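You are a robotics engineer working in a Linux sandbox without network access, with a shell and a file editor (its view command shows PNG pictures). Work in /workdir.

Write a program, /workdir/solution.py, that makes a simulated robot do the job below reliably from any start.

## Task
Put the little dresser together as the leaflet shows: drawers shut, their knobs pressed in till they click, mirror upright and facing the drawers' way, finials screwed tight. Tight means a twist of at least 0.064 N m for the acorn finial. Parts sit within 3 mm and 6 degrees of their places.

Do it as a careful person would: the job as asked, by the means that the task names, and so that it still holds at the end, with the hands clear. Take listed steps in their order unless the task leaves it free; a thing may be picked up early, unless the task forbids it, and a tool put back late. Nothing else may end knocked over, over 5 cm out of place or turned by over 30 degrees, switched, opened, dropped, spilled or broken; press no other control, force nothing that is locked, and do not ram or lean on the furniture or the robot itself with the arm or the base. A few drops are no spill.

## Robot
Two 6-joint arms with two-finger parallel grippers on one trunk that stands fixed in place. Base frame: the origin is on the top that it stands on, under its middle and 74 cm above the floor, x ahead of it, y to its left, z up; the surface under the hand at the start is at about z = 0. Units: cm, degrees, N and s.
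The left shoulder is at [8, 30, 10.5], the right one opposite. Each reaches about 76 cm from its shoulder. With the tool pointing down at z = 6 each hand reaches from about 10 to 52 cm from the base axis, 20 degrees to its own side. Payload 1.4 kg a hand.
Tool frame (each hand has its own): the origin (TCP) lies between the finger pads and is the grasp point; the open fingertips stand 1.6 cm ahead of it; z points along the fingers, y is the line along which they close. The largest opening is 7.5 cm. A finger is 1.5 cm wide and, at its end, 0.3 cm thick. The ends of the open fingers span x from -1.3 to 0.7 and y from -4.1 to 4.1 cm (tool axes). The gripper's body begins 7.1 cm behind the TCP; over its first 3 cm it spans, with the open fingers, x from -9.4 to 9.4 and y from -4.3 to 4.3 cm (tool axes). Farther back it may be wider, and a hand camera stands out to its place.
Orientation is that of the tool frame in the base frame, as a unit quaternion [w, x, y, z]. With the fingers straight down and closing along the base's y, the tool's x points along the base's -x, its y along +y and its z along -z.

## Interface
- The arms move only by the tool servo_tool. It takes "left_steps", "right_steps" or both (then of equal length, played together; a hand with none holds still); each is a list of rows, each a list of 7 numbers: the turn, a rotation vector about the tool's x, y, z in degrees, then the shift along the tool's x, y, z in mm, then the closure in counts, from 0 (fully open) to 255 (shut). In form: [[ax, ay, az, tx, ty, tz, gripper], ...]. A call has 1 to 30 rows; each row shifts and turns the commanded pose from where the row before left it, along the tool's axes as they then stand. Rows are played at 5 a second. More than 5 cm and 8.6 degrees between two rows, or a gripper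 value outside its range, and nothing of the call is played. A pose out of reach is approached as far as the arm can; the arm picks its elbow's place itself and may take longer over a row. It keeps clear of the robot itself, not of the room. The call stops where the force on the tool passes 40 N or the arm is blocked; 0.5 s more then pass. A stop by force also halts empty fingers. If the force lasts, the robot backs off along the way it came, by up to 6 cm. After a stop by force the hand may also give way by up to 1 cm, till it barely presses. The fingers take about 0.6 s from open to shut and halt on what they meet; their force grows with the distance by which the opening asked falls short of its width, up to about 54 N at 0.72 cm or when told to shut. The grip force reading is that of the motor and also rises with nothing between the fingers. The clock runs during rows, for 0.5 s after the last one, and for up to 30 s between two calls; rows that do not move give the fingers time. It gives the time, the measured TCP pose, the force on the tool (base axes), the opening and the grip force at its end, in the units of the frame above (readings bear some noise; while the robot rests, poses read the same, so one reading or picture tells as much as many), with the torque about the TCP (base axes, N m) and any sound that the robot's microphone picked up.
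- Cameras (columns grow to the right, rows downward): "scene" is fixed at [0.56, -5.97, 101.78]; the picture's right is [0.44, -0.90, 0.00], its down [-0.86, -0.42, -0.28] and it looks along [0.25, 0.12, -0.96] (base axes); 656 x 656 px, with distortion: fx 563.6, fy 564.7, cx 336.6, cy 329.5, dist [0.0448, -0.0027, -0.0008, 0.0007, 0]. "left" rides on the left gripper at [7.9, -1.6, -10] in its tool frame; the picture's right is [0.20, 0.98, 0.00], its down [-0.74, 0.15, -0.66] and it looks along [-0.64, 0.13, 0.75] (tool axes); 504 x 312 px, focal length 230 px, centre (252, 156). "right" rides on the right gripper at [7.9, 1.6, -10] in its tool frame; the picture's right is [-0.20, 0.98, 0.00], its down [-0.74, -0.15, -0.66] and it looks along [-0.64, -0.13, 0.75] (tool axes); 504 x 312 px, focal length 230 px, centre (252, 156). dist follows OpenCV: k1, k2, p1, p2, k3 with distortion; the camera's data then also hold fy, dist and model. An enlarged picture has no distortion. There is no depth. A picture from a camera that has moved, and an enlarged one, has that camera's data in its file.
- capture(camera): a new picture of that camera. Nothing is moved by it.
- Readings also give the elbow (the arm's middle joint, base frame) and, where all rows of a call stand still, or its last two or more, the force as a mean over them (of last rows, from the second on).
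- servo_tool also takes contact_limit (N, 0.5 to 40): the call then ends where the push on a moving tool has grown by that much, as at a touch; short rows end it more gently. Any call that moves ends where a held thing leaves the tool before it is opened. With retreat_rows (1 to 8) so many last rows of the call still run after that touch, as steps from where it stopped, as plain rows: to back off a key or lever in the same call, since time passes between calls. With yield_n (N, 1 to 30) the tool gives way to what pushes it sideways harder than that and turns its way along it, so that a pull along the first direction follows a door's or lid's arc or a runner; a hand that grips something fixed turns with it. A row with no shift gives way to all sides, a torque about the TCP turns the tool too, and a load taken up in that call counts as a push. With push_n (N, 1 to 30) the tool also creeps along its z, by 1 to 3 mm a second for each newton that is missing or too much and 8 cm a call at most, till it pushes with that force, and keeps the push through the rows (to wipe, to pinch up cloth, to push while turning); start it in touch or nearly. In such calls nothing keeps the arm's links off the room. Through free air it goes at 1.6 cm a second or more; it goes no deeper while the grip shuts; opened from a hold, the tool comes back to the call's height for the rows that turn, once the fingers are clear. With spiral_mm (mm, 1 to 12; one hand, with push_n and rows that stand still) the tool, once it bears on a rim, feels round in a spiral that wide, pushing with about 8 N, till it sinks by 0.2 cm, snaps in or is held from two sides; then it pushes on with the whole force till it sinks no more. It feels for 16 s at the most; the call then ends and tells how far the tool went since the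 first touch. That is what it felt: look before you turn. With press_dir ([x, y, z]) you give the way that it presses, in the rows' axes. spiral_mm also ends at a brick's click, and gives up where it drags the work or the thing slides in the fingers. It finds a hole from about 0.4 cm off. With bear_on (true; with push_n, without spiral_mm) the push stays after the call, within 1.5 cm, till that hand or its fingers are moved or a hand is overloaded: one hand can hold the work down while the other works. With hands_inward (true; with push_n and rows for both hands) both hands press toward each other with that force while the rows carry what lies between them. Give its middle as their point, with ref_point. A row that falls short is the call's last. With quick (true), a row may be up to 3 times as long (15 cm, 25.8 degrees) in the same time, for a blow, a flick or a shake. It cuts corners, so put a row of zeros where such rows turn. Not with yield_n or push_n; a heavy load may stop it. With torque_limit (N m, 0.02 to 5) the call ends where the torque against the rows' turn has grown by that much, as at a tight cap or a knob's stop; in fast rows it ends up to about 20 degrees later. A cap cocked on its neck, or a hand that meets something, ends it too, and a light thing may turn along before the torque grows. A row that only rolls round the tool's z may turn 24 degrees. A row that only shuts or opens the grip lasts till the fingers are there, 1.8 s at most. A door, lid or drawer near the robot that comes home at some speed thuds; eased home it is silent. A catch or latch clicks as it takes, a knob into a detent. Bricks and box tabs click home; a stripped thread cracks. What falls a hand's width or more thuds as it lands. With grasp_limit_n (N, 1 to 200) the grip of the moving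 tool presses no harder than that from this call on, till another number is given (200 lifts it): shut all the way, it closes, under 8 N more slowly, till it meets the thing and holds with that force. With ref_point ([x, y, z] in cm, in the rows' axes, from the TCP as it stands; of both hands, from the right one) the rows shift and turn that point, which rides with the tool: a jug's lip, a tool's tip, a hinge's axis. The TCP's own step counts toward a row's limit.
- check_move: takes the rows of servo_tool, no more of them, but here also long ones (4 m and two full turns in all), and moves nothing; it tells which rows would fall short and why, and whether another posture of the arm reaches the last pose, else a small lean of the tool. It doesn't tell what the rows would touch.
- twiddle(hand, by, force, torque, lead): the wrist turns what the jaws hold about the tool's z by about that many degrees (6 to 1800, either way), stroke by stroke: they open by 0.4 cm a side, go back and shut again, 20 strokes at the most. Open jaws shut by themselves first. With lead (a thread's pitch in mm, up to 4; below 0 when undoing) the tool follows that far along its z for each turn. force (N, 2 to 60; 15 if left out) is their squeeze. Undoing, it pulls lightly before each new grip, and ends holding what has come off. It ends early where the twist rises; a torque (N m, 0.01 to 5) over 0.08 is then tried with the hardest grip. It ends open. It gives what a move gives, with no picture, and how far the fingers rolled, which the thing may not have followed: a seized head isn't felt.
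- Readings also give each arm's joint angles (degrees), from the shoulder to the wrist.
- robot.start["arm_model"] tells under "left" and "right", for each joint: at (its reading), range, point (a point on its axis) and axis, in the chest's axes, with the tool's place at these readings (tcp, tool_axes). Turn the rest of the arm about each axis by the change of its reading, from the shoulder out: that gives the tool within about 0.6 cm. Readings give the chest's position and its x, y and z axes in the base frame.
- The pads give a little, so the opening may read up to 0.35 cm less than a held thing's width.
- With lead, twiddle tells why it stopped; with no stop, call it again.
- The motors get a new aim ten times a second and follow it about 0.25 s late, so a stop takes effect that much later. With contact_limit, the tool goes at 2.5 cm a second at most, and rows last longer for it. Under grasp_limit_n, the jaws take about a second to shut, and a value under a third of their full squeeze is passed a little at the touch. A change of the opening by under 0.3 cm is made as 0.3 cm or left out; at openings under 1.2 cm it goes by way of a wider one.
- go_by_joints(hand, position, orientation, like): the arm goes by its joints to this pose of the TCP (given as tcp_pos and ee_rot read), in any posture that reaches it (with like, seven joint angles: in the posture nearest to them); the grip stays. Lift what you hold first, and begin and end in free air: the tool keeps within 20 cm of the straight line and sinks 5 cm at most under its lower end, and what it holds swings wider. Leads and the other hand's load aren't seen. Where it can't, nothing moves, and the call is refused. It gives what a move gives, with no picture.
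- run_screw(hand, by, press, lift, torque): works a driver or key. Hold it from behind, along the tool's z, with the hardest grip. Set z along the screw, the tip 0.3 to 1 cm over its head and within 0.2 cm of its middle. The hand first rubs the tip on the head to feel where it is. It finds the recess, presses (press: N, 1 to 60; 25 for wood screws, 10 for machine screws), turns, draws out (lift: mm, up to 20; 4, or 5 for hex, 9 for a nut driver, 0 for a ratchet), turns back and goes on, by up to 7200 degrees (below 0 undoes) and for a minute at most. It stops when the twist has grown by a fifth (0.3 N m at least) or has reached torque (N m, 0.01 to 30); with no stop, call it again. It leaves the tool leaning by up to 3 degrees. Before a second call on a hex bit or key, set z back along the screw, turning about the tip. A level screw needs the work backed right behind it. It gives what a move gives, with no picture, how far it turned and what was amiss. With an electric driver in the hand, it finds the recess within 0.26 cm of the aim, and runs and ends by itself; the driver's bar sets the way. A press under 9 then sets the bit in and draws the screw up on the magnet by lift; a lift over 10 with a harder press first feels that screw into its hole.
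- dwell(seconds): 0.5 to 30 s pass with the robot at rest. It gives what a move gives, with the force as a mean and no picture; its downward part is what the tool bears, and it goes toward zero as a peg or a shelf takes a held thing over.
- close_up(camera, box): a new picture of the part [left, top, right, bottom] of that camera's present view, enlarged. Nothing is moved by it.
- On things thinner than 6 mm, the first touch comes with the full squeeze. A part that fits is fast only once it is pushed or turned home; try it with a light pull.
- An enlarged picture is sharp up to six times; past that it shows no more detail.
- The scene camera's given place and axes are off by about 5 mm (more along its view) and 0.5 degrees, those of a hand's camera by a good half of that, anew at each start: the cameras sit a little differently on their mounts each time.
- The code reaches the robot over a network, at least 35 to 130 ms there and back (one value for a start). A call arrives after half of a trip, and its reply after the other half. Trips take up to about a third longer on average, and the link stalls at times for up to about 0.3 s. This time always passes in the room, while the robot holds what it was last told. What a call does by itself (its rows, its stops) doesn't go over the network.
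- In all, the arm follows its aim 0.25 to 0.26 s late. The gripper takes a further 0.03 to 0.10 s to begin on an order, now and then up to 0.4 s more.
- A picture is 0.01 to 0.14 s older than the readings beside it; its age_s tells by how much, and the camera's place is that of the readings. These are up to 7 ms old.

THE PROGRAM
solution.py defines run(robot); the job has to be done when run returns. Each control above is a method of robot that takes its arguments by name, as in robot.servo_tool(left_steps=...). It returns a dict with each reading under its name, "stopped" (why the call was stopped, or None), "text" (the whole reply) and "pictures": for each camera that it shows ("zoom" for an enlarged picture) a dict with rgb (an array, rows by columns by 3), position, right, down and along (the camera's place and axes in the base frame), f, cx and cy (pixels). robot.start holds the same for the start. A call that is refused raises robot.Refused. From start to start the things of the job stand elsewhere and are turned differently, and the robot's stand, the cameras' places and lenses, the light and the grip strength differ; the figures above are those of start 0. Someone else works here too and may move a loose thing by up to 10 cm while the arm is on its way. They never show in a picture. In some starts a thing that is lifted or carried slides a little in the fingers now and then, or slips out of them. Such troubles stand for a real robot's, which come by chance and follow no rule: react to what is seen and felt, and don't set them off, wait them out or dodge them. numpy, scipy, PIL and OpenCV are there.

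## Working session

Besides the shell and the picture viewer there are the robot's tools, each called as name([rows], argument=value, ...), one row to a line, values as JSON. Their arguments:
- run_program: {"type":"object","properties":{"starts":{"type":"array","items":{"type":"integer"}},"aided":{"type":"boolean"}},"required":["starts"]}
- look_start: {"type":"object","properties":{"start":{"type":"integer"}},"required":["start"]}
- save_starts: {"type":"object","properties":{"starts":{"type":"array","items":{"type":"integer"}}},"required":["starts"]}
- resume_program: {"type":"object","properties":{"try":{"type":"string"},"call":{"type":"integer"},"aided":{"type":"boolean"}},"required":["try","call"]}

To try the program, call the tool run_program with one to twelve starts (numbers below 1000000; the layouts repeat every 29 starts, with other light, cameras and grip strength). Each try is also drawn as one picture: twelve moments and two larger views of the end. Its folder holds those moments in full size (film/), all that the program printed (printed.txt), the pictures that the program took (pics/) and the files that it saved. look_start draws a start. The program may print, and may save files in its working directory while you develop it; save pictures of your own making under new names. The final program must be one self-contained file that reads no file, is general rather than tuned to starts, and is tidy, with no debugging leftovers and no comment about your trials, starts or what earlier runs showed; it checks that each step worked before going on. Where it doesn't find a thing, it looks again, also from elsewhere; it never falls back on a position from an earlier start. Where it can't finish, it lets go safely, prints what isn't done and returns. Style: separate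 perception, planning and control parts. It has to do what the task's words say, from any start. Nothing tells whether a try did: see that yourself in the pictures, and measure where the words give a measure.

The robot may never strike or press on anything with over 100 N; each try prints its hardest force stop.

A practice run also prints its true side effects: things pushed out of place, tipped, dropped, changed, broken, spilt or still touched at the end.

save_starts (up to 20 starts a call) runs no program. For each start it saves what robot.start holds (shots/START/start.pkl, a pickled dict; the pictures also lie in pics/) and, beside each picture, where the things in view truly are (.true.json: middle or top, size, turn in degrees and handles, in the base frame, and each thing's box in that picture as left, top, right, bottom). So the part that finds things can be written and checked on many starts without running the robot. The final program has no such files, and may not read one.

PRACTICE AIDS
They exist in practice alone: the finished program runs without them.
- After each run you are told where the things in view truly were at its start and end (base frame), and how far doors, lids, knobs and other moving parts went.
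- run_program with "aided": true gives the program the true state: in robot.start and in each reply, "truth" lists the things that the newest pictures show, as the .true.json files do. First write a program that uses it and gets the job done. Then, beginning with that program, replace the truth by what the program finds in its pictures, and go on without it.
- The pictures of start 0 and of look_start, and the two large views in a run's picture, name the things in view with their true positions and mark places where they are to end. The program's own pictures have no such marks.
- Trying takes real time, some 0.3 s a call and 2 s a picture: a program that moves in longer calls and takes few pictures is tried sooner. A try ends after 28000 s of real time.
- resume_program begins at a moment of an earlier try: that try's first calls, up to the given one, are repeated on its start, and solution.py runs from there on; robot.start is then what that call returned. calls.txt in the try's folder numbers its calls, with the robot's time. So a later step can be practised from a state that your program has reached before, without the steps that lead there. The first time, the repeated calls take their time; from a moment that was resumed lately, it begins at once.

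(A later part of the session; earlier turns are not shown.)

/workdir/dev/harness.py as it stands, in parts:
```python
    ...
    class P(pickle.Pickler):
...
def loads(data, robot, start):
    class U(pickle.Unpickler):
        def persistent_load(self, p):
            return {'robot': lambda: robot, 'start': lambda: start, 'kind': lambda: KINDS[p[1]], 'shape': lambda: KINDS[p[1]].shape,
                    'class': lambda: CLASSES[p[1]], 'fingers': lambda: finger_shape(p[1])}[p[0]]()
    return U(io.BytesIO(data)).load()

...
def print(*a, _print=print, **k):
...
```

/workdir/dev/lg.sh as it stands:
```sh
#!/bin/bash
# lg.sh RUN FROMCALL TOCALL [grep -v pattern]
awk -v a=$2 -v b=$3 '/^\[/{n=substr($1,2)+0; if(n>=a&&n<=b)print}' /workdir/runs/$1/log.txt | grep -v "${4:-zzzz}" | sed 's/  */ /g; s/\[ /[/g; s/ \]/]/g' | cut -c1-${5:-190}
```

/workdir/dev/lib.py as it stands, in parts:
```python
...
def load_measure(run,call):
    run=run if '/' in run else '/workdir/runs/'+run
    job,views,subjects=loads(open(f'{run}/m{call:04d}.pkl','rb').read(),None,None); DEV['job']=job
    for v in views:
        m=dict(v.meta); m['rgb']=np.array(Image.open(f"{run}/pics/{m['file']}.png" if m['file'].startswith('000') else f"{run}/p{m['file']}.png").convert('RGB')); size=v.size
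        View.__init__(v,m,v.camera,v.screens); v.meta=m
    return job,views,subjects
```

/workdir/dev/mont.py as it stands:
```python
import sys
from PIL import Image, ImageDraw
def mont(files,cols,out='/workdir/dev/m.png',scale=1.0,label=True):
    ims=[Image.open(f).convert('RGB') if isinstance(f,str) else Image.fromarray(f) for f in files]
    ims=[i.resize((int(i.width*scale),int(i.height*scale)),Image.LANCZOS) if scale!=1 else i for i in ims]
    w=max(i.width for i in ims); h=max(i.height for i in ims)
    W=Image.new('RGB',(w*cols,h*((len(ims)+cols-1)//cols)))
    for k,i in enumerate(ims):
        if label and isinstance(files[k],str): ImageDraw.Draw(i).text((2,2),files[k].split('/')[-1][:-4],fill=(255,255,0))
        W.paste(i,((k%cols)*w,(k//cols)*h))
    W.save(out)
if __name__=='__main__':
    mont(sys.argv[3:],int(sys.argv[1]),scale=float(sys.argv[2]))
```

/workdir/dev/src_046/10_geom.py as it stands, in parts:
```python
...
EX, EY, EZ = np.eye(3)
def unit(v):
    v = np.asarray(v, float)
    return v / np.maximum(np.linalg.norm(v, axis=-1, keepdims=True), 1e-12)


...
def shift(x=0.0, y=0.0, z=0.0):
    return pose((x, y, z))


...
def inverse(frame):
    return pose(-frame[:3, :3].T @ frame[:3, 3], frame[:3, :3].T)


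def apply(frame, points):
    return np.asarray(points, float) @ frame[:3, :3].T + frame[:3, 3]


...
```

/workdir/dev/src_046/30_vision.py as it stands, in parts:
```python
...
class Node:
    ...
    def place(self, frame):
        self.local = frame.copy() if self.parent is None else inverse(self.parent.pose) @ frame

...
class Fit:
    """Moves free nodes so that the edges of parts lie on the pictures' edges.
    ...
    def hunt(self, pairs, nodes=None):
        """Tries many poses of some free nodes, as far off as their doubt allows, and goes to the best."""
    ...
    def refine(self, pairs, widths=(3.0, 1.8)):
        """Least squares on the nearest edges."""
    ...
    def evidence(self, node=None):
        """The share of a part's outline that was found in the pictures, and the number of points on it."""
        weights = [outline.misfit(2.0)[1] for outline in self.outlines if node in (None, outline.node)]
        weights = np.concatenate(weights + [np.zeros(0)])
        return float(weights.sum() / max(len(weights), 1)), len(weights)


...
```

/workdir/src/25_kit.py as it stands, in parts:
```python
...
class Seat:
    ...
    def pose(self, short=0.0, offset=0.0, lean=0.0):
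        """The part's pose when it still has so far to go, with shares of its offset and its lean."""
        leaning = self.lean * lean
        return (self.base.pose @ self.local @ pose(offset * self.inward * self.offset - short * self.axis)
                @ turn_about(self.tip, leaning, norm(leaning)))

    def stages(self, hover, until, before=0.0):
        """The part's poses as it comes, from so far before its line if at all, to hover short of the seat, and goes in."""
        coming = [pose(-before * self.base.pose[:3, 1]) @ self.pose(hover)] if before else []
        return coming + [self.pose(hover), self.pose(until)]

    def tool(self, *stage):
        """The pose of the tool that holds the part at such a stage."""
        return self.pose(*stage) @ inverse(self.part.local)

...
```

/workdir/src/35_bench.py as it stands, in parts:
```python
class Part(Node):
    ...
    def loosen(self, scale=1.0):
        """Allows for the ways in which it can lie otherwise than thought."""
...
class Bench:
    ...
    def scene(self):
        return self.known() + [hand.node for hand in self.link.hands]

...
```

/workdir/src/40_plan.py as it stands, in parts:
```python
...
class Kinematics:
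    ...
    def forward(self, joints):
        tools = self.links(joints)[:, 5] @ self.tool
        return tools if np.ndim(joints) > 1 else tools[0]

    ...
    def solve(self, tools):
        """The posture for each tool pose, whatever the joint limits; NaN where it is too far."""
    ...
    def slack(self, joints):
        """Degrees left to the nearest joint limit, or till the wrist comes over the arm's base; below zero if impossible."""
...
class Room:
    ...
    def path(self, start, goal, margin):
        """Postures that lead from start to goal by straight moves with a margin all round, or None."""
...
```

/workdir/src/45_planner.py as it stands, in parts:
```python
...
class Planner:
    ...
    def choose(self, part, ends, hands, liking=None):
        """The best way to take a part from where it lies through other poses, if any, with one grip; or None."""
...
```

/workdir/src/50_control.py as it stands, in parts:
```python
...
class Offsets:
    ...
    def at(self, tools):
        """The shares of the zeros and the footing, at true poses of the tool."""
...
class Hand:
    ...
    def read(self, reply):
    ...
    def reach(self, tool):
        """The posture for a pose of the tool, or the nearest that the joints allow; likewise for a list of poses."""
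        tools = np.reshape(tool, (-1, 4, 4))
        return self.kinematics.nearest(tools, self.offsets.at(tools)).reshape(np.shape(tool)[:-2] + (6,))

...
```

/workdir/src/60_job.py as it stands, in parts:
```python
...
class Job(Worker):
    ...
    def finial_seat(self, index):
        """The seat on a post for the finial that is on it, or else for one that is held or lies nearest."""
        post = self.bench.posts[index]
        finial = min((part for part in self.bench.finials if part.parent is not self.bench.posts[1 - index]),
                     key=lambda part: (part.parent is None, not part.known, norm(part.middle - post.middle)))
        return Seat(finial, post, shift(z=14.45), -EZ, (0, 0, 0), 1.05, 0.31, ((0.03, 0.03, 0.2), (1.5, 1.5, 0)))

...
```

```bash
cd /workdir; n=$(grep "== post 1" runs/048_start9/log.txt | sed 's/^\[\([0-9]*\).*/\1/'); dev/lg.sh 048_start9 $n $((n+50)) 'glide\|TRUE\|near limit\|REPLY\|review' 200 | head -40; sed -n 150,330p src/30_vision.py
```

```text
[396 618s] == post 1
[396 618s] take post right z [0.05 0.82 -0.57] x [-0.03 -0.57 -0.82] depth 0.3 score 6.52
[397 620s] gap right 2.98 None -> 3.02 0.0
[398 625s] travel right to [21.92 -15.37 16.51] q [13. -32. 38. -28. 52. 62.] left [-0.35 0.49 0.08 0.08 1.03 0.22] cpu 0.1
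[402 625s] measure 4 hands 0.09/0.2 0.05/0.2 cpu 0.2
[403 625s] measure 1 post ev 0.77/93 mv 0.04/1.1 hands 0.00/0.0 0.04/0.0 cpu 0.1
[405 629s] measure 1 post ev 0.75/221 mv 0.00/0.7 hands 0.00/0.0 0.09/0.2 cpu 0.1
[409 635s] gap right 0 54 -> 1.51 53.0
[412 641s] travel left to [27.42 30.03 19.54] q [0. -28. 22. -24. 0. 0.] left [-0.12 0.67 -0.04 0.01 0.1 0.04] cpu 0.0
[413 648s] travel right to [37.05 13.57 25.14] q [47. 32. -41. -39. 30. 24.] left [-0.32 1.15 -1.08 0.67 0.42 -0.17] cpu 0.1
[414 655s] travel left to [31.12 14.41 11.16] q [-45. -23. 45. -52. 7. -94.] left [-0.32 -0.45 -0.17 0.08 -0.03 0.05] cpu 0.0
[415 655s] measure 1 chest ev 0.80/156 mv 0.11/0.0 hands 0.08/0.1 0.00/0.0 cpu 0.1
[417 660s] press left [-0. -0. -16.] () moved [0.05 0.01 -0.2] turned [-0.2 -0.4 -0.]
[420 660s] measure 3 post ev 0.00/0 mv 0.00/0.0 ABSENT chest ev 0.71/332 mv 0.04/0.0 hands 0.17/0.3 0.00/0.0 cpu 1.0
[423 660s] measure 3 post ev 0.00/0 mv 0.00/0.0 ABSENT chest ev 0.71/345 mv 0.03/0.0 hands 0.02/0.0 0.00/0.0 cpu 0.8
[423 660s] check post in -2.32 tip -2.31 aside [-0.18 -0.14 -0.] turn [0.7 0.3 0.2]
[423 660s] TROUBLE post 1: the post or its seat is not where it was < put_tenon hook_in size_up check
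[433 668s] measure 4 hands 0.15/0.4 0.00/0.0 cpu 0.2
[435 680s] travel left to [27.4 29.85 19.48] q [0. -28. 22. -24. 0. 0.] left [0.43 0.41 0.09 -0.23 0.05 0.22] cpu 0.1
[438 690s] travel left to [31.11 14.09 11.27] q [-51. -17. 40. -50. 18. -76.] left [-0.74 -0.6 0.23 -0.06 0.4 0.32] cpu 0.4
[439 690s] measure 1 chest ev 0.77/161 mv 0.05/0.0 hands 0.07/0.2 0.00/0.0 cpu 0.1
[441 695s] press left [-0. -0. -16.] () moved [0.09 0.09 0.07] turned [0.2 -0.5 0.3]
[444 695s] measure 3 post ev 0.00/0 mv 0.00/0.0 ABSENT chest ev 0.65/352 mv 0.07/0.0 hands 0.13/0.3 0.00/0.0 cpu 1.0
            self._keep(self._telling(scene, eye), most)
        self.anchor, self.normals = self.in_picture()

    def _keep(self, chosen, most):
        chosen = chosen[np.linspace(0, len(chosen) - 1, min(len(chosen), most)).astype(int)]
        for name in ('edge', 'share', 'points', 'tangents', 'change', 'known'):
            setattr(self, name, getattr(self, name)[chosen])

    def _telling(self, scene, eye):
        """Casts rays to both sides of each point and gives the points that are seen and whose sides differ."""
        world = apply(self.node.pose, self.points)
        pixels, normals = self.in_picture()
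        offsets = np.array([-0.25, 0.25, -1.6, 1.6])
        rays = self.view.rays(pixels[None] + offsets[:, None, None] * normals[None]).reshape(-1, 3)
        depth, owner, material, normal = cast(scene, eye, rays)
        depth, owner, material = (a.reshape(4, -1) for a in (depth, owner, material))
        normal = normal.reshape(4, -1, 3)
        far = np.linalg.norm(world - eye, axis=1)
        slack = 0.03 + 2.5 * far / self.view.focal[0]
        own = owner == scene.index(self.node)
        seen = (own[:2] & (np.abs(depth[:2] - far) < 3 * slack)).any(0) & (depth[:2] > far - 3 * slack).all(0)
        seen &= screened(self.view.screens, eye, rays[:len(far)]) > far
        jump = np.abs(depth[0] - depth[1]) > 2 * slack
        differs = jump | (material[0] != material[1]) | (np.sum(normal[0] * normal[1], 1) < 0.8)
        clear = (own[2:] | (depth[2:] > far - 4 * slack)).all(0)
        looks = LOOKS[material[2:]]
        looks[..., 0] += 0.45 * (np.clip(normal[2:, :, 2], -0.5, 1) - 1)
        self.change = looks[1] - looks[0]
        self.known = ~np.isin(material[2:], (UNKNOWN, GLASS, STEEL)).any(0)
        return np.flatnonzero(seen & differs & clear)

    def in_picture(self):
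        """Pixels of the points and the unit normals of their edges."""
        frame = self.node.pose
        pixels = self.view.project(apply(frame, self.points))[0]
        along = unit(self.view.project(apply(frame, self.points + 0.01 * self.tangents))[0] - pixels)
        return pixels, np.c_[-along[:, 1], along[:, 0]]

    def strengths(self, reach):
        """For steps from -reach to reach across each point, how well the picture agrees with the edge expected."""
        line = self.anchor[:, None] + np.arange(-reach - 1, reach + 2)[None, :, None] * self.normals[:, None]
        along = np.c_[self.normals[:, 1], -self.normals[:, 0]][:, None]
        profile = sum(self.view.sample(line + k * along) for k in (-1.5, 0, 1.5)) / 3
        slope, known = (profile[:, 2:] - profile[:, :-2]) / 2, self.known[:, None]
        tint, expected = self.change[:, None, 1:], self.change[:, None, 0]
        size = np.linalg.norm(tint, axis=2)
        hue = np.sum(slope[..., 1:] * tint, 2) / np.maximum(size, 1e-6)
        light = np.where(known & (np.abs(expected) > 0.3) & (slope[..., 0] * expected < 0), 0.35, 1) * np.abs(slope[..., 0])
        tinted = np.clip(hue / (0.04 * size + 1e-6), 0.15, 1) * np.hypot(light, np.maximum(hue, 0))
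        plain = np.hypot(light, 0.6 * np.linalg.norm(slope[..., 1:], axis=2))
        return np.where(known & (size > 0.2), tinted, plain) * self.view.inside(line[:, 1:-1], 1)

    def peaks(self, reach):
        """Where the strengths peak (pixels off each point) and how far each peak is to be trusted."""
        strength = self.strengths(reach + 1)
        left, mid, right = strength[:, :-2], strength[:, 1:-1], strength[:, 2:]
        peaks = np.where((mid > left) & (mid >= right), mid, 0)
        places = np.arange(-reach, reach + 1) + 0.5 * (left - right) / np.minimum(left - 2 * mid + right, -1e-9) * (peaks > 0)
        nearby = cv2.dilate(peaks, np.ones((1, 9)))
        return places, peaks ** 2 / (peaks ** 2 + 0.025 ** 2) * (0.4 + 0.6 * peaks / np.maximum(nearby, 1e-6))

    def search(self, reach):
        self.found, self.trust = self.peaks(reach)
        self.grain = 0.8 + 0.012 * self.view.focal[0] / np.median(self.view.project(apply(self.node.pose, self.points))[1])

    def misfit(self, width):
        """Distance (pixels) from each point to its likeliest edge, and the weight that it deserves."""
        moved = np.sum((self.view.project(apply(self.node.pose, self.points))[0] - self.anchor) * self.normals, 1)
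        gaps = self.found - moved[:, None]
        weights = self.trust / (1 + (gaps / (width * self.grain)) ** 2) ** 2
        best = weights.argmax(1)[:, None]
        return np.take_along_axis(gaps, best, 1)[:, 0], np.take_along_axis(weights, best, 1)[:, 0]

    def jacobian(self, free):
        """Motion of each point across its edge for small steps of the free nodes."""
        camera = self.view.camera.pose
        world = apply(self.node.pose, self.points)
        local = apply(inverse(camera), world)
        across = self.normals * self.view.focal / local[:, 2:]
        pull = np.c_[across, -np.sum(across * local[:, :2], 1) / local[:, 2]] @ camera[:3, :3].T
        result = np.zeros((len(world), 6 * len(free)))
        for index, node in enumerate(free):
            sign = (node in self.node.chain()) - (node in self.view.camera.chain())
            if sign:
                frame = node.pose
                result[:, 6 * index:6 * index + 6] = sign * np.c_[pull @ frame[:3, :3],
                                                                  np.cross(world - frame[:3, 3], pull) @ frame[:3, :3]]
        return result


class Fit:
    """Moves free nodes so that the edges of parts lie on the pictures' edges.

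    Each node's covariance holds it near the pose that it had when the fit was set up."""

    def __init__(self, free, scene):
        self.free, self.scene = list(free), scene
        self.priors = [node.local.copy() for node in free]
        self.cov = block_diag(*[node.cov + 1e-9 * np.eye(6) for node in free])
        self.held = np.linalg.inv(self.cov)
        self.outlines = []

    def undo(self):
        for node, prior in zip(self.free, self.priors):
            node.local = prior.copy()

    def cov_of(self, node):
        start = 6 * self.free.index(node)
        return self.cov[start:start + 6, start:start + 6]

    def _outlines(self, pairs, most):
        outlines = (Outline(view, node, self.scene, most=most if node in self.free else most // 2) for view, node in pairs)
        return [outline for outline in outlines if len(outline.points) > 5]

    def _step(self, step):
        for index, node in enumerate(self.free):
            node.local = displaced(node.local, step[6 * index:6 * index + 6])

    def hunt(self, pairs, nodes=None):
        """Tries many poses of some free nodes, as far off as their doubt allows, and goes to the best."""
        nodes = nodes or self.free
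        random, reach = np.random.default_rng(0), 50
        root = np.linalg.cholesky(np.linalg.inv(self.held))
        root = root[:, np.repeat([node in nodes for node in self.free], 6)]
        for scale in (1.0, 0.35):
            outlines = self._outlines(pairs, 160)
            if not outlines:
                return
            motion = np.vstack([outline.jacobian(self.free) for outline in outlines]) @ root
            _, sizes, axes = np.linalg.svd(motion / np.sqrt(len(motion)), full_matrices=False)
            if sizes[0] * scale < 1.2:
                return
            sizes, axes = sizes[sizes > 0.4], axes[sizes > 0.4]
            motion = (motion @ axes.T).astype(np.float32)
            trust = np.vstack([outline.peaks(reach)[1] for outline in outlines]).astype(np.float32)
            tries = np.vstack([np.zeros(len(sizes)), random.normal(0, 1.2 * scale, (2000, len(sizes)))])
            for blur in np.geomspace(np.clip(sizes[0] * scale / 5, 1, 4), 0.8, 7):
                table = cv2.GaussianBlur(trust, (25, 1), blur) * blur * 2.5
                table = np.pad(np.minimum(table, 1), ((0, 0), (1, 1)))
                places = np.clip(np.rint(tries.astype(np.float32) @ motion.T).astype(int) + reach + 1, 0, 2 * reach + 2)
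                scores = table[np.arange(len(table)), places].mean(1) - 0.003 * np.sum(tries ** 2, 1)
                best = tries[np.argsort(-scores)[:25]]
                noise = random.normal(size=(600, len(sizes))) * np.minimum(0.6 * scale, 1.2 * blur / sizes)
                tries = np.vstack([best, np.tile(best, (24, 1)) + noise])
            self._step(root @ axes.T @ best[0])
            if np.abs(motion @ best[0]).mean() < 3:
                return

    def refine(self, pairs, widths=(3.0, 1.8)):
        """Least squares on the nearest edges."""
        for widest in widths:
            self.outlines = self._outlines(pairs, 320)
            for outline in self.outlines:
                outline.search(10)
            for width in np.geomspace(widest, 1.0, 5):
                information = self.held.copy()
                pull = -self.held @ np.concatenate([difference(p, node.local) for p, node in zip(self.priors, self.free)])
                for outline in self.outlines:
                    gaps, weights = outline.misfit(width)
                    jacobian = outline.jacobian(self.free)
                    weighted = jacobian.T * weights / (2.0 * outline.grain) ** 2
                    information += weighted @ jacobian
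                    pull += weighted @ gaps
                self._step(np.linalg.solve(information, pull))
        self.cov = np.linalg.inv(information)

    def evidence(self, node=None):
        """The share of a part's outline that was found in the pictures, and the number of points on it."""
        weights = [outline.misfit(2.0)[1] for outline in self.outlines if node in (None, outline.node)]
        weights = np.concatenate(weights + [np.zeros(0)])
        return float(weights.sum() / max(len(weights), 1)), len(weights)


class ColourMap:
    """A view's materials, with what the known parts hide or explain."""

    STEP = 3

    def __init__(self, view, scene):
        self.view, self.chances = view, view.likeness()
        grid = np.stack(np.meshgrid(*(np.arange(1, size + 1, self.STEP) for size in view.size)), -1)
```

```bash
cd /workdir; cat dev/lib.py dev/ov.py | head -90; grep -n "def post_shape" -A16 src/20_shapes.py
```

```text
import sys,pickle,json,time,os,glob
sys.path.insert(0,'/workdir/dev')
for _f in sorted(glob.glob('/workdir/src/*.py')): exec(compile(open(_f).read(),_f,'exec'))
OFFLINE=True
exec(compile(open('/workdir/dev/harness.py').read(),'/workdir/dev/harness.py','exec'))
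from mont import mont
np.set_printoptions(precision=2,suppress=True,linewidth=200)
def campose(p):
    R=Rotation.from_matrix(np.c_[p['right'],p['down'],p['along']]).as_matrix(); return pose(p['position'],R)
def draw(view,nodes,scene,up=1,im=None):
    im=cv2.resize(view.rgb,None,fx=up,fy=up,interpolation=cv2.INTER_CUBIC) if im is None else im
    for n in nodes:
        o=Outline(view,n,scene,spacing=6/up,most=3000)
        if len(o.points)==0: continue
        for u in o.in_picture()[0]:
            x,y=np.round((u+0.5)*up-0.5).astype(int); im[y,x]=(255,255,0) if im[y,x].mean()<150 else (255,0,0)
    return im
MAKE={'little teal chest':'chest','little drawer':'drawer','scalloped rail':'rail','mirror post':'post','arched mirror':'mirror','brass drawer knob':'knob','acorn finial':'finial','dresser project board':'board'}
def truepose(t):
    k=MAKE[t['name']]; c=np.array(t['centre'],float); F=flat(*c,t['yaw'])
    if k=='board': return F@shift(z=-1.4)
    if k=='chest': return F@shift(z=-4.3)
    if k=='drawer': return F@turn(EX,-1.8)@shift(y=-4.3)
    if k=='rail': return F@shift(z=-1.75)
    if k=='post': return F@shift(-0.5,0,-7.75)
    if k=='mirror': return F@shift(z=-7.2)
    if k=='knob': return F@turn(EX,-90)@shift(z=0.7)
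    if k=='finial': return F@turn(EX,t['tilt'])@shift(z=-1.7)
def things(start):
    out=[]
    for c in ('scene','left','right'):
        for t in json.load(open(f'/workdir/shots/{start}/pics/000_{c}.true.json'))['things']:
            if t['name'] in MAKE and not any(t['centre']==o['centre'] and t['name']==o['name'] for o in out): out.append(t)
    return out
def why(room,q):
    arm,gr,fi,tools=room.body.spheres(np.atleast_2d(q),room.gap)
    for nm,s in (('arm',arm[:,4:]),('gripper',gr),('fingers',fi)):
        g=[round(float(box_gaps(s,[o])[0]),1) for o in room.obstacles]; print(nm,g,'other',bead_gaps(s,room.others).round(1),'self',bead_gaps(s,arm[:,:10]).round(1))
from PIL import Image
def load_measure(run,call):
    run=run if '/' in run else '/workdir/runs/'+run
    job,views,subjects=loads(open(f'{run}/m{call:04d}.pkl','rb').read(),None,None); DEV['job']=job
    for v in views:
        m=dict(v.meta); m['rgb']=np.array(Image.open(f"{run}/pics/{m['file']}.png" if m['file'].startswith('000') else f"{run}/p{m['file']}.png").convert('RGB')); size=v.size
        View.__init__(v,m,v.camera,v.screens); v.meta=m
    return job,views,subjects
from lib import *
# ov.py RUN CALL[,CALL..] [up] [cols] [raw]
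DEV['verbose']=True
ims=[]; up=float(sys.argv[3]) if len(sys.argv)>3 else 1
for c in sys.argv[2].split(','):
    job,views,subs=load_measure(sys.argv[1],int(c)); B=job.bench
    B.measure(views,subs)
    for v in views:
        im=cv2.resize(v.rgb,None,fx=up,fy=up,interpolation=cv2.INTER_CUBIC)
        if 'raw' not in sys.argv: im=draw(v,B.known(),B.scene(),up,im)
        cv2.putText(im,v.meta['file'],(3,12),0,0.45,(0,255,255)); ims.append(im)
mont(ims,int(sys.argv[4]) if len(sys.argv)>4 else 2,'/workdir/dev/m.png')
40:def post_shape():
41-    pieces = box(span(0.6), span(0.6), (0, 2.03), WOOD)
42-    for heights in ((2.03, 4.12), (10.25, 14.45)):
43-        pieces += box(span(0.79), span(0.79), heights, TEAL)
44-    pieces += lathe([(0.78, 4.12), (0.48, 4.63), (0.77, 5.42), (0.81, 5.73), (0.7, 7.09), (0.51, 9.3), (0.71, 9.64),
45-                     (0.53, 9.99), (0.58, 10.25)], TEAL, sides=12, smooth=True)
46-    pieces += lathe([(0.3, 14.45), (0.3, 15.37), (0.2, 15.5)], STEEL, sides=12)
47-    pieces += box((0.79, 1.8), span(0.66), (11.36, 11.7), BRASS)
48-    for side in (-1, 1):
49-        cheek = np.array([(0.32, 11.7), (0.66, 11.7), (0.75, 12.85), (0.55, 12.85), (0.32, 12.45)]) * (side, 1)
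50-        pieces += prism(cheek, 0, 0.79, 1.8, BRASS)
51-    return Shape(pieces)
52-
53-
54-def mirror_shape():
55-    def arch(inset):
56-        angles = np.linspace(0, np.pi, 15)
```

```bash
cd /workdir/dev; cat > z1.py <<'E'
from lib import *
job,views,subs=load_measure('048_start9',420)
print(job.link.right.gap, job.link.right.load.local, job.link.right.pose[:3,:3])
E
python3 z1.py; python3 ov.py 048_start9 420 1 3
```

```text
1.48 [[ 0.58 -0.   -0.82 10.78]
 [-0.   -1.    0.   -0.  ]
 [-0.82 -0.   -0.58  8.12]
 [ 0.    0.    0.    1.  ]] [[-0.04 -1.    0.08]
 [-0.57  0.08  0.82]
 [-0.82 -0.01 -0.57]]
[0 0s]   measure 3 post ev 0.00/0 mv 0.00/0.0 ABSENT chest ev 0.71/332 mv 0.04/0.0 hands 0.17/0.3 0.00/0.0 cpu 1.6
```

View /workdir/dev/m.png

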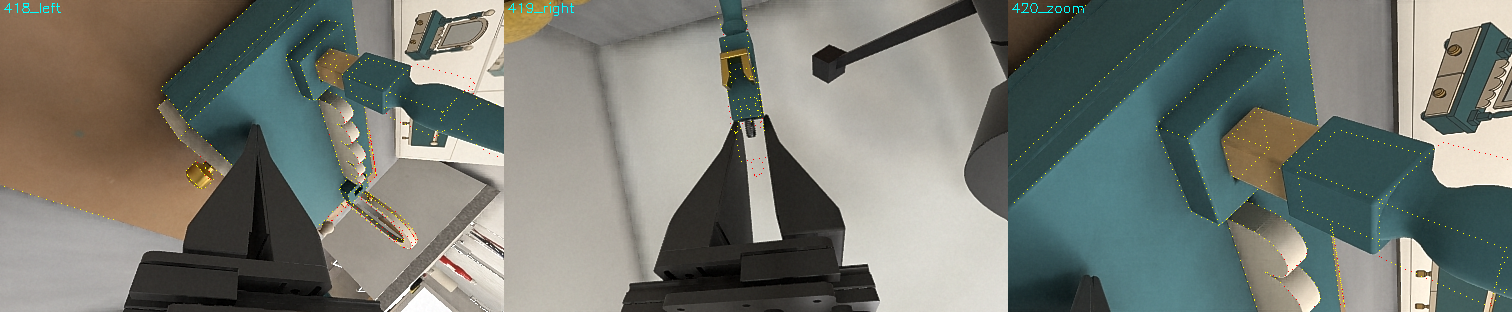

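```bash
cd /workdir/dev; cat > z2.py <<'E'
from lib import *
import re
def trace(B,hand,view):
    part=hand.load; held=part.pose; pairs=[(view,part)]
    down=unit(hand.pose[:3,1]*hand.pose[2,1]-EZ); res=[]
    for slide in np.arange(0,3.3,0.4):
        part.place(pose(slide*down)@held); part.loosen(1.5)
        fit=Fit([part],B.scene()); fit.hunt(pairs); fit.refine(pairs)
        s,c=fit.evidence(); p=apply(inverse(held),hand.pose[:3,3])
        res.append((s,c,float((apply(part.pose,p)-apply(held,p))@down)))
    part.place(held); return res
for run in sys.argv[1:]:
    last=None
    for f in sorted(glob.glob(f'/workdir/runs/{run}/m0*.pkl')+glob.glob(f'/workdir/runs/{run}/m1*.pkl')):
        c=int(f[-8:-4])
        job,views,subs=loads(open(f,'rb').read(),None,None)
        hs=[h for h in job.link.hands if h.load and h.load is not job.bench.chest and any(v.camera is h.camera and 'zoom' not in v.meta['file'] for v in views)]
        if not hs or (last and last[0]==hs[0].load.name and c-last[1]<25): continue
        job,views,subs=load_measure(run,c); h=[x for x in job.link.hands if x.side==hs[0].side][0]; last=(h.load.name,c)
        v=[v for v in views if v.camera is h.camera and 'zoom' not in v.meta['file']][0]
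        t=time.time(); r=trace(job.bench,h,v)
        far=[x for x in r if abs(x[2])>0.5]; near=[x for x in r if abs(x[2])<=0.5]
        key=lambda x:x[0]
        print(run[4:],c,h.load.name,'zero %.2f/%d %.2f'%r[0],'| far',('%.2f/%d %.2f'%max(far,key=key)) if far else '-', '%.1fs'%(time.time()-t))
E
(python3 z2.py 048_start9 048_start2 048_start12 > /tmp/a.txt &  python3 z2.py 048_start5 048_start14 048_start0 > /tmp/b.txt; wait); paste -d'\t' /tmp/a.txt /tmp/b.txt | expand -t 64
```

```text
start9 29 finial zero 0.75/84 0.21 | far 0.25/97 1.50 0.6s      start5 47 drawer zero 0.78/320 -0.04 | far 0.55/320 0.62 1.0s
start9 101 drawer zero 0.84/320 -0.03 | far 0.61/320 0.53 1.1s  start5 164 drawer zero 0.80/320 -0.04 | far 0.58/320 0.56 1.0s
start9 162 drawer zero 0.88/320 -0.02 | far 0.56/320 1.24 0.9s  start5 230 knob zero 0.81/58 -0.20 | far 0.22/76 2.60 0.4s
start9 247 knob zero 0.84/67 0.07 | far 0.26/80 2.54 0.4s       start5 275 knob zero 0.72/103 0.11 | far 0.71/93 0.62 0.5s
start9 293 knob zero 0.80/102 0.07 | far 0.75/93 0.64 0.4s      start5 304 knob zero 0.73/58 -0.08 | far 0.22/76 2.00 0.4s
start9 323 knob zero 0.82/56 0.08 | far 0.25/78 2.72 0.4s       start5 353 rail zero 0.79/135 0.01 | far 0.50/163 1.62 0.6s
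start9 371 rail zero 0.84/134 -0.01 | far 0.73/126 0.75 0.7s    start5 423 post zero 0.67/163 0.04 | far 0.51/162 0.77 0.8s
start9 420 post zero 0.33/183 0.35 | far 0.72/202 2.21 0.7s     start5 470 post zero 0.70/165 -0.20 | far 0.54/173 0.59 0.8s
start9 447 post zero 0.32/176 -0.10 | far 0.74/197 2.27 0.6s    start5 517 mirror zero 0.82/320 0.04 | far 0.61/149 1.85 1.2s
start9 478 post zero 0.33/185 0.33 | far 0.72/202 2.25 0.6s     start5 585 finial zero 0.46/42 -0.09 | far 0.14/44 1.36 0.3s
start9 511 post zero 0.35/178 -0.18 | far 0.73/188 2.26 0.5s    start5 619 finial zero 0.84/65 -0.07 | far 0.57/58 0.78 0.5s
start9 544 post zero 0.47/139 -0.49 | far 0.80/159 1.01 0.4s    start5 801 finial zero 0.82/79 -0.10 | far 0.42/82 1.16 0.5s
start9 571 post zero 0.80/163 0.29 | far 0.50/90 3.35 0.3s      start14 37 finial zero 0.75/53 0.10 | far 0.56/53 1.07 0.2s
start9 604 post zero 0.76/209 -0.46 | far 0.41/83 2.68 0.4s     start14 99 drawer zero 0.85/320 -0.03 | far 0.43/296 3.13 1.0s
start9 632 post zero 0.75/214 -0.05 | far 0.33/170 0.90 0.4s    start14 162 drawer zero 0.84/320 -0.04 | far 0.41/302 3.11 0.9s
start2 46 drawer zero 0.85/320 -0.02 | far 0.58/320 0.67 1.3s   start14 227 knob zero 0.69/68 -0.08 | far 0.27/79 1.22 0.4s
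start2 121 drawer zero 0.85/320 -0.05 | far 0.63/320 0.59 0.9s  start14 324 knob zero 0.74/66 -0.02 | far 0.27/86 2.03 0.3s
start2 183 knob zero 0.74/67 -0.02 | far 0.29/77 1.60 0.2s      start14 373 knob zero 0.78/104 0.15 | far 0.72/95 0.69 0.3s
start2 228 knob zero 0.78/101 0.09 | far 0.73/92 0.68 0.4s      start14 407 knob zero 0.65/72 -0.09 | far 0.24/80 1.48 0.3s
start2 260 knob zero 0.71/71 -0.18 | far 0.29/81 1.85 0.4s      start14 458 rail zero 0.78/133 -0.00 | far 0.60/163 1.62 0.7s
start2 311 rail zero 0.73/124 0.12 | far 0.45/158 1.65 0.6s     start14 510 post zero 0.74/183 0.04 | far 0.47/183 0.77 0.6s
start2 357 post zero 0.69/224 -0.06 | far 0.36/224 0.78 0.5s    start14 565 post zero 0.66/161 -0.14 | far 0.45/139 3.63 0.6s
start2 413 post zero 0.68/162 0.14 | far 0.48/163 0.79 0.6s     start14 608 mirror zero 0.80/320 0.02 | far 0.63/147 1.90 1.0s
start2 456 mirror zero 0.83/320 0.02 | far 0.53/156 1.49 1.1s   start14 730 finial zero 0.78/58 0.06 | far 0.34/62 0.88 0.2s
start2 524 finial zero 0.77/69 -0.12 | far 0.36/85 1.03 0.4s    start14 1027 finial zero 0.54/37 0.01 | far 0.49/35 1.11 0.1s
start2 714 finial zero 0.77/49 0.06 | far 0.44/39 0.93 0.3s     start14 1068 finial zero 0.77/66 -0.03 | far 0.33/60 2.73 0.3s
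start2 749 finial zero 0.75/71 -0.18 | far 0.33/87 0.99 0.3s    start0 67 drawer zero 0.85/320 -0.03 | far 0.42/292 2.72 1.3s
start12 81 drawer zero 0.86/320 0.01 | far 0.42/295 3.04 0.8s   start0 125 drawer zero 0.88/320 0.04 | far 0.64/320 0.76 0.9s
start12 154 drawer zero 0.84/320 -0.01 | far 0.43/301 2.99 1.2s start0 182 knob zero 0.79/103 0.05 | far 0.70/88 0.78 0.4s
start12 226 knob zero 0.80/65 -0.04 | far 0.20/82 1.95 0.4s     start0 216 knob zero 0.80/59 -0.01 | far 0.25/78 1.43 0.3s
start12 308 knob zero 0.80/101 0.11 | far 0.70/90 0.66 0.4s     start0 263 knob zero 0.79/108 0.10 | far 0.72/95 0.75 0.5s
start12 338 knob zero 0.79/65 -0.05 | far 0.26/79 2.03 0.3s     start0 297 knob zero 0.77/57 -0.03 | far 0.26/83 2.82 0.4s
start12 394 rail zero 0.76/133 0.00 | far 0.67/155 1.31 0.6s    start0 352 rail zero 0.79/133 -0.02 | far 0.47/154 1.65 0.6s
start12 440 post zero 0.69/221 0.00 | far 0.39/200 0.87 0.4s    start0 402 post zero 0.71/181 -0.09 | far 0.33/205 2.50 0.5s
start12 497 post zero 0.70/162 0.00 | far 0.43/176 0.93 0.8s    start0 474 post zero 0.67/170 -0.13 | far 0.55/177 0.78 0.8s
start12 541 mirror zero 0.79/320 -0.00 | far 0.48/126 2.73 1.1s start0 523 mirror zero 0.80/318 0.05 | far 0.59/147 1.60 1.0s
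start12 612 finial zero 0.68/53 0.03 | far 0.46/46 0.86 0.3s    start0 598 finial zero 0.76/55 0.15 | far 0.73/55 0.56 0.3s
start12 645 finial zero 0.79/72 -0.08 | far 0.36/62 2.84 0.5s   start0 625 finial zero 0.81/57 0.09 | far 0.76/49 0.54 0.3s
start12 833 finial zero 0.85/53 0.09 | far 0.54/60 2.68 0.2s    start0 666 finial zero 0.72/70 -0.05 | far 0.44/69 0.53 0.5s
start12 893 finial zero 0.43/41 -0.03 | far 0.38/53 0.79 0.3s   
start12 929 finial zero 0.76/76 -0.12 | far 0.32/84 1.18 0.6s   
```

```bash
cd /workdir; dev/lg.sh 048_start0 585 680 'TRUE\|review\|measure' 210 | head -70
```

```text
[585 872s] glide right want [0.29 0.47 3.56 -4.51 -0.04 0.33] left [0.07 -0.37 0.35 -0.44 -0.02 -0.25] err [0.03 0.03 -0.01]
[587 874s] glide right want [-0.07 1.45 4.04 -5.99 0.18 -0.01] left [-0.21 0.47 -0.21 -0.01 0.02 0.01] err [0.05 -0.09 -0.03]
[588 877s] gap right 0 20 -> 2.3 16.5
[589 878s] glide right want [-0. -1.47 -2.92 4.39 0. -0.] left [-0.1 0.99 -0.57 0.17 0.01 0.] err [0.11 -0.07 -0.02]
[590 880s] glide right want [-0.1 -0.18 -4.03 4.79 0.01 0.] left [-0.08 0.83 -0.57 0.24 -0.11 -0.01] err [0.1 -0.09 0.01]
[591 885s] travel left to [27.49 29.89 19.52] q [0. -28. 22. -24. 0. 0.] left [0.4 1.05 -0.42 0.55 -0.35 -0.78] cpu 0.0
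[591 885s] near limit right [71.4 45.8 -60.7 -4.4 -47. 113.7]
[593 895s] travel right to [35.63 12.86 25.74] q [72. 48. -66. -1. -47. 115.] left [-0.01 -1.32 -0.29 -1.21 -0.55 -0.35] cpu 0.2
[594 900s] travel left to [43.24 19.4 24.03] q [-4. 17. -27. -8. -42. -63.] left [-0.22 -0.18 0.09 -0.1 -0.74 -0.56] cpu 0.0
[598 900s] check finial in -0.21 tip -0.21 aside [-0.12 0. -0.] turn [3.5 -1.3 0.2]
[599 902s] REPLY ['right hand out of reach, approached as far as the arm can: row 1 (row 1: the arm would meet the other arm; short by 2.3 cm and 5.0 degrees)'] None ['truth']
[600 903s] AIM ANEW right [0. -7.57 14.61 -10.54 0. -0.33] -> [0. 0. 0. 0.98 0. 0.]
[600 903s] TROUBLE finial 1: a move was cut short: the arm would meet the other arm < put_finial enter line_up settle glide follow play
[603 906s] TROUBLE finial 1: a pose is out of reach < recover ease_off draw_back glide line
[606 909s] TROUBLE finial 1: a pose is out of reach < recover ease_off draw_back glide line
[609 912s] TROUBLE finial 1: a pose is out of reach < recover ease_off draw_back glide line
[612 915s] TROUBLE finial 1: a pose is out of reach < recover ease_off draw_back glide line
[615 918s] TROUBLE finial 1: a pose is out of reach < recover ease_off draw_back glide line
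[619 926s] glide right want [-0. 2.23 -5.51 3.28 0. 0.] left [-0.03 1.7 -1.14 0.78 0.03 0.01] err [0.12 0.28 -0.96]
[625 926s] near limit right [70.8 35.5 -65.8 -12. -45.7 111.4]
[626 928s] REPLY ['right hand out of reach, approached as far as the arm can: row 1 (row 1: the arm would meet the other arm; short by 0.6 cm and 1.0 degrees)'] None ['truth']
[627 929s] AIM ANEW right [-2.28 -48.87 97.03 -65.71 56.86 -94.5] -> [0. 0.47 0. 0.24 0. 0.]
[628 933s] travel left to [27.33 29.91 19.39] q [0. -28. 22. -24. 0. 0.] left [0.16 -0.03 0.34 -0.74 0.28 0.75] cpu 0.0
[628 933s] near limit right [70.5 35.4 -65.6 -13.1 -45.6 111.8]
[630 941s] travel right to [15.65 3.45 7.11] q [70. -6. 42. -75. 13. 15.] left [-0.03 1.22 0.55 0.67 0.34 0.3] cpu 0.3
[633 943s] glide right want [0.01 1.89 1.38 -1.18 0.02 -0.1] left [-0.05 -0.09 -0.31 0.23 -0.05 -0.06] err [0.07 0.08 0.19]
[634 944s] glide right want [-0.05 -0.09 -0.31 0.23 -0.05 -0.06] left [-0.05 -0.29 -0.33 0.14 -0.06 -0.06] err [0.09 0.14 0.33]
[635 946s] glide right want [-0.05 -0.29 -0.33 0.14 -0.06 -0.06] left [0.04 0.11 -0.23 0.04 -0.05 -0.06] err [0.02 0.1 0.07]
[636 948s] glide right want [0.04 2.38 2.79 -5.25 -0.05 -0.06] left [0. -0.31 0.34 -0.49 -0.09 -0.09] err [0.02 0.01 0.07]
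[637 950s] glide right want [0. 0.4 1.12 -1.98 -0.09 -0.09] left [0.01 -0.1 0.54 -0.69 -0.09 -0.1] err [-0. -0.05 -0.12]
[639 953s] gap right 3.9 None -> 3.9 0.1
[640 955s] glide right want [-0. -3.81 -5.36 9.17 0. 0.] left [0.02 0.29 -0.41 0.83 0.07 -0.06] err [-0.07 -0.09 -0.08]
[641 958s] travel left to [11.84 13. 9.37] q [-49. -9. 33. -16. -12. 53.] left [-0.65 -0.82 -0.04 0.07 0.46 0.32] cpu 0.0
[643 958s] orient finial 0.76 [15.41 3.99 1.88] [0.02 -1. -0.03] was [-0. -1. -0.]
[643 958s] take finial left z [0. 0.16 -0.99] x [0. 0.99 0.16] depth 1.0 score 6.54
[645 968s] travel right to [27.37 -30.1 19.76] q [0. -28. 22. -24. 0. 0.] left [0.02 0.82 0.36 -0.31 0.31 -0.09] cpu 0.1
[646 969s] gap left 3.8 None -> 3.9 0.0
[647 975s] travel left to [15.31 3.33 6.58] q [-74. 21. 6. -18. 3. -16.] left [0.05 0.62 -0.14 0.57 0.23 -0.55] cpu 0.0
[654 978s] glide left want [0.07 0.74 3.13 -3.21 0.15 -0.91] left [0.04 0.03 -0.06 0.02 -0.03 0.2] err [0. -0.01 0.]
[656 980s] glide left want [0.04 1.57 2.49 -3.83 0.09 0.07] left [0.12 -0.03 -0.02 -0.11 0.11 0.] err [0.1 -0.03 0.01]
[657 982s] gap left 0 20 -> 2.3 16.3
[658 983s] glide left want [-0. -1.08 -2.08 3.16 -0. 0.] left [-0.09 -0.93 0.2 0.07 -0. 0.09] err [-0.06 0.02 0.37]
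[659 985s] glide left want [-0.09 -1.95 -2.39 3.69 -0. 0.09] left [-0.07 -0.93 0.2 0.19 -0.02 0.07] err [-0.07 0.09 0.39]
[659 985s] near limit left [-72.3 17.7 -9.2 -2.6 -0. -20.]
[661 993s] travel left to [35.32 12.96 26.66] q [-29. -36. 42. -85. -2. -1.] left [0.97 0.57 -0.05 -0.88 -1. 0.49] cpu 0.1
[662 1000s] travel right to [25.75 7.95 20.75] q [64. -11. 28. -82. 4. 35.] left [-0.22 -0.85 0.47 -0.22 0.32 0.6] cpu 0.1
[670 1000s] check finial in -1.67 tip -1.67 aside [-0. -0.41 -0.] turn [0.7 1.6 -0.8]
[670 1000s] TROUBLE finial 1: the finial or its seat is not where it was < put_finial enter size_up check
[670 1000s] FAILED finial 1 Trouble('finial 1 failed')
[670 1000s] Traceback (most recent call last):
[670 1000s] end pics 279 cpu 74 wall 1963
```

```bash
cd /workdir; python3 - <<'E'
import json
last=None
for l in open('runs/048_start0/truth.txt'):
    c,t,th=json.loads(l)
    if c<590: continue
    now=[(n.split()[-1][:4],p,y,ti) for n,p,y,ti in th if ('post' in n or 'arched' in n or 'chest' in n or ('finial' in n and p[2]>8))]
    key=[(n,[round(v*2) for v in p]) for n,p,y,ti in now]
    if key!=last: print(c,now)
    last=key
E
dev/lg.sh 048_start0 570 585 'TRUE\|review\|measure\|glide' 210; dev/lg.sh 048_start0 594 627 'TRUE\|glide\|TROUB' 210 | grep measure
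```

```text
590 [('ches', [35.1, 3.8, 4.9], -90.0, 0), ('post', [37.2, 12.0, 15.0], -91.0, 0), ('post', [37.1, -4.6, 15.0], 90.0, 0), ('mirr', [37.1, 3.7, 18.6], -91.0, 8)]
592 [('ches', [35.1, 3.8, 4.9], -90.0, 0), ('post', [37.2, 12.0, 15.0], -91.0, 0), ('post', [37.1, -4.6, 15.0], 90.0, 0), ('mirr', [37.1, 3.7, 18.6], -91.0, 8), ('fini', [38.0, 10.1, 35.4], -162.0, 19)]
593 [('ches', [35.1, 3.8, 4.9], -90.0, 0), ('post', [37.2, 12.0, 15.0], -91.0, 0), ('post', [37.1, -4.6, 15.0], 90.0, 0), ('mirr', [37.1, 3.7, 18.6], -90.0, 8), ('fini', [37.3, 12.7, 24.2], -158.0, 5)]
594 [('ches', [35.1, 3.8, 4.9], -90.0, 0), ('post', [37.2, 12.0, 15.0], -91.0, 0), ('post', [37.1, -4.6, 15.0], 90.0, 0), ('mirr', [37.1, 3.7, 18.6], -90.0, 8), ('fini', [37.3, 12.7, 24.6], -158.0, 4)]
599 [('ches', [35.1, 3.8, 4.9], -90.0, 0), ('post', [37.2, 12.0, 15.0], -91.0, 0), ('post', [37.1, -4.6, 15.0], 90.0, 0), ('mirr', [37.1, 3.7, 18.6], -90.0, 8), ('fini', [37.2, 12.7, 24.6], -158.0, 4)]
600 [('ches', [35.1, 3.8, 4.9], -90.0, 0), ('post', [37.3, 12.2, 15.0], -90.0, 2), ('post', [37.1, -4.4, 15.0], 90.0, 1), ('mirr', [37.1, 3.9, 18.6], -91.0, 9), ('fini', [37.4, 12.9, 24.0], -158.0, 2)]
606 [('ches', [35.1, 3.8, 4.9], -90.0, 0), ('post', [37.3, 12.3, 15.0], -90.0, 2), ('post', [37.1, -4.4, 15.0], 90.0, 1), ('mirr', [37.1, 4.0, 18.6], -91.0, 10), ('fini', [37.4, 13.0, 24.0], -158.0, 2)]
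618 [('ches', [35.1, 3.8, 4.9], -90.0, 0), ('post', [37.3, 12.3, 15.3], -90.0, 2), ('post', [37.1, -4.4, 15.0], 90.0, 2), ('mirr', [37.2, 4.0, 18.8], -91.0, 9), ('fini', [37.5, 13.1, 24.3], -158.0, 2)]
619 [('ches', [35.1, 3.8, 4.9], -90.0, 0), ('post', [37.3, 12.2, 16.8], -90.0, 1), ('post', [37.1, -4.4, 15.0], 90.0, 1), ('mirr', [37.1, 3.9, 19.6], -91.0, 12), ('fini', [37.4, 12.8, 25.9], -158.0, 1)]
626 [('ches', [35.1, 3.8, 4.9], -90.0, 0), ('post', [37.4, 12.4, 17.2], -90.0, 0), ('post', [37.1, -4.3, 15.0], 90.0, 2), ('mirr', [37.2, 4.1, 19.8], -91.0, 13), ('fini', [37.4, 12.8, 26.3], -158.0, 0)]
628 [('ches', [35.1, 3.8, 4.9], -90.0, 0), ('post', [37.3, 12.4, 17.2], -90.0, 0), ('post', [37.1, -4.3, 15.0], 90.0, 2), ('mirr', [37.1, 4.1, 19.8], -91.0, 12), ('fini', [37.4, 12.9, 26.2], -158.0, 0)]
629 [('ches', [35.1, 3.8, 4.9], -90.0, 0), ('post', [16.1, 13.3, 6.4], -179.0, 92), ('post', [37.1, -4.3, 15.0], 90.0, 2), ('mirr', [37.3, 3.9, 16.7], -92.0, 19)]
630 [('ches', [35.1, 3.8, 4.9], -90.0, 0), ('post', [15.8, 13.2, 6.3], 180.0, 93), ('post', [37.1, -4.3, 15.0], 90.0, 2), ('mirr', [37.3, 3.9, 16.7], -92.0, 19)]
633 [('ches', [35.1, 3.8, 4.9], -90.0, 0), ('post', [15.6, 12.6, 4.1], -180.0, 90), ('post', [37.1, -4.3, 15.0], 90.0, 2), ('mirr', [37.3, 3.9, 16.7], -92.0, 19)]
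636 [('ches', [35.1, 3.8, 4.9], -90.0, 0), ('post', [15.7, 12.7, 2.1], -180.0, 90), ('post', [37.1, -4.3, 15.0], 90.0, 2), ('mirr', [37.3, 3.9, 16.7], -92.0, 19)]
637 [('ches', [35.1, 3.8, 4.9], -90.0, 0), ('post', [15.7, 12.8, 1.8], -180.0, 90), ('post', [37.1, -4.3, 15.0], 90.0, 2), ('mirr', [37.3, 3.9, 16.7], -92.0, 19)]
639 [('ches', [35.1, 3.8, 4.9], -90.0, 0), ('post', [15.7, 12.8, 1.6], 180.0, 88), ('post', [37.1, -4.3, 15.0], 90.0, 2), ('mirr', [37.3, 3.9, 16.7], -92.0, 19)]
658 [('ches', [35.1, 3.8, 4.9], -90.0, 0), ('post', [15.7, 12.8, 2.7], 180.0, 89), ('post', [37.1, -4.3, 15.0], 90.0, 2), ('mirr', [37.3, 3.9, 16.7], -92.0, 19)]
659 [('ches', [35.1, 3.8, 4.9], -90.0, 0), ('post', [15.7, 12.8, 4.4], 180.0, 89), ('post', [37.1, -4.3, 15.0], 90.0, 2), ('mirr', [37.3, 3.9, 16.7], -92.0, 19)]
660 [('ches', [35.1, 3.8, 4.9], -90.0, 0), ('post', [36.4, 12.1, 22.0], -120.0, 2), ('post', [37.1, -4.3, 15.0], 90.0, 2), ('mirr', [37.3, 3.9, 16.7], -92.0, 19), ('fini', [36.9, 12.3, 31.1], 172.0, 2)]
661 [('ches', [35.1, 3.8, 4.9], -90.0, 0), ('post', [36.2, 12.3, 17.0], -120.0, 2), ('post', [37.1, -4.3, 15.0], 90.0, 2), ('mirr', [37.3, 3.9, 16.7], -92.0, 19), ('fini', [36.7, 12.4, 26.0], 172.0, 2)]
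662 [('ches', [35.1, 3.8, 4.9], -90.0, 0), ('post', [36.3, 12.3, 17.0], -120.0, 2), ('post', [37.1, -4.3, 15.0], 90.0, 2), ('mirr', [37.3, 3.9, 16.7], -92.0, 19), ('fini', [36.7, 12.4, 26.0], 172.0, 2)]
[572 849s] check mirror in 2.70 tip 2.71 aside [0.05 -0.04 0.] turn [-6.9 0.1 -0.]
[572 849s] == finial 1
[574 860s] travel right to [29.89 -30.46 7.08] q [-20. 21. 14. -11. 18. -35.] left [-0.06 0.44 -0.13 0.44 -0.44 -0.44] cpu 0.1
[576 860s] orient finial 0.90 [28.62 -29.62 1.82] [-0.83 -0.55 0.01] was [-0.83 -0.55 0.05]
[576 860s] take finial right z [0.53 0.35 -0.77] x [-0.65 -0.43 -0.63] depth 1.25 score 5.75
[577 862s] gap right 3.8 None -> 3.88 0.1
[578 869s] travel right to [27.82 -30.21 6.35] q [-15. -32. 56. -52. 28. 41.] left [0.02 -0.55 0.35 -0.12 0.05 0.35] cpu 0.1
[598 900s] measure 4 finial ev 0.73/369 mv 0.45/0.7 post ev 0.58/426 mv 0.20/0.4 chest ev 0.82/135 mv 0.22/0.2 post ev 0.72/107 mv 0.30/0.8 mirror ev 0.71/756 mv 0.44/1.3 hands 0.23/0.3 0.37/0.6 cpu 1.4
[625 926s] measure 4 hands 0.09/0.2 0.11/0.2 cpu 0.2
```

```bash
cd /workdir/dev; cat > z3.py <<'E'
from lib import *
for c in (576,582,584,598):
    if not os.path.exists(f'/workdir/runs/048_start0/m{c:04d}.pkl'): print('no',c); continue
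    job,views,subs=load_measure('048_start0',c); B=job.bench; P=job.planner; h=job.link.right
    if c<598:
        seat=job.finial_seat(0); ch=P.choose(seat.part,seat.stages(seat.depth+1.8,0.6),job.link.hands)
        if ch is None: print(c,'none'); continue
        t=ch.end@ch.grip.tool; T=np.array([shift(z=2.25)@t,t]); print(c,ch.hand.side,ch.score,h.slack(T),h.kinematics.solve(T),h.offsets.at(T), ch.grip.tool[:3,2])
    else:
        seat=job.seat; T=np.array([seat.tool(2.85),seat.tool(0.6)]); print(c,h.slack(T),h.kinematics.solve(T),h.offsets.at(T),h.reach(T),T[:,:3,3],h.kinematics.forward(h.reach(T))[:,:3,3],inverse(seat.part.local)[:3,2], h.pose[:3,3], h.posture)
E
ls ../runs/048_start0/m05[789]*; python3 z3.py
```

```text
../runs/048_start0/m0572.pkl
../runs/048_start0/m0575.pkl
../runs/048_start0/m0576.pkl
../runs/048_start0/m0582.pkl
../runs/048_start0/m0584.pkl
../runs/048_start0/m0586.pkl
../runs/048_start0/m0598.pkl
576 right 5.75036556027014 [3.58 5.16] [[ 71.8   47.44 -65.55  -1.06 -47.   115.47]
 [ 71.8   40.94 -48.03 -12.08 -47.   115.47]] [[ 0.77  2.99 -5.35  4.52 -0.42  2.6 ]
 [ 0.75  1.54 -2.38  2.99 -0.41  2.63]] [-0.77  0.   -0.64]
582 right 5.268342438031434 [3.63 5.15] [[ 71.8   47.44 -65.55  -1.06 -47.   115.47]
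 [ 71.8   40.94 -48.03 -12.08 -47.   115.47]] [[ 0.78  3.05 -5.44  4.57 -0.42  2.59]
 [ 0.75  1.57 -2.44  3.02 -0.41  2.63]] [-0.77  0.   -0.64]
584 right 5.267215123313498 [3.67 5.12] [[ 71.8   47.44 -65.55  -1.06 -47.   115.47]
 [ 71.8   40.94 -48.03 -12.08 -47.   115.47]] [[ 0.77  3.09 -5.43  4.61 -0.44  2.55]
 [ 0.74  1.61 -2.42  3.05 -0.43  2.59]] [-0.77  0.   -0.64]
598 [3.4  5.18] [[ 71.75  47.81 -66.3   -0.57 -46.74 115.42]
 [ 71.75  41.07 -48.29 -11.82 -46.75 115.41]] [[ 0.78  3.3  -5.84  4.83 -0.45  2.56]
 [ 0.75  1.66 -2.5   3.11 -0.44  2.6 ]] [[ 71.75  47.81 -66.3   -0.57 -46.74 115.42]
 [ 71.75  41.07 -48.29 -11.82 -46.75 115.41]] [[35.69 12.72 27.26]
 [35.69 12.72 25.01]] [[35.69 12.72 27.26]
 [35.69 12.72 25.01]] [-0.76  0.   -0.65] [35.64 12.85 26.15] [ 71.77  49.81 -68.16   1.63 -46.34 115.87]
```

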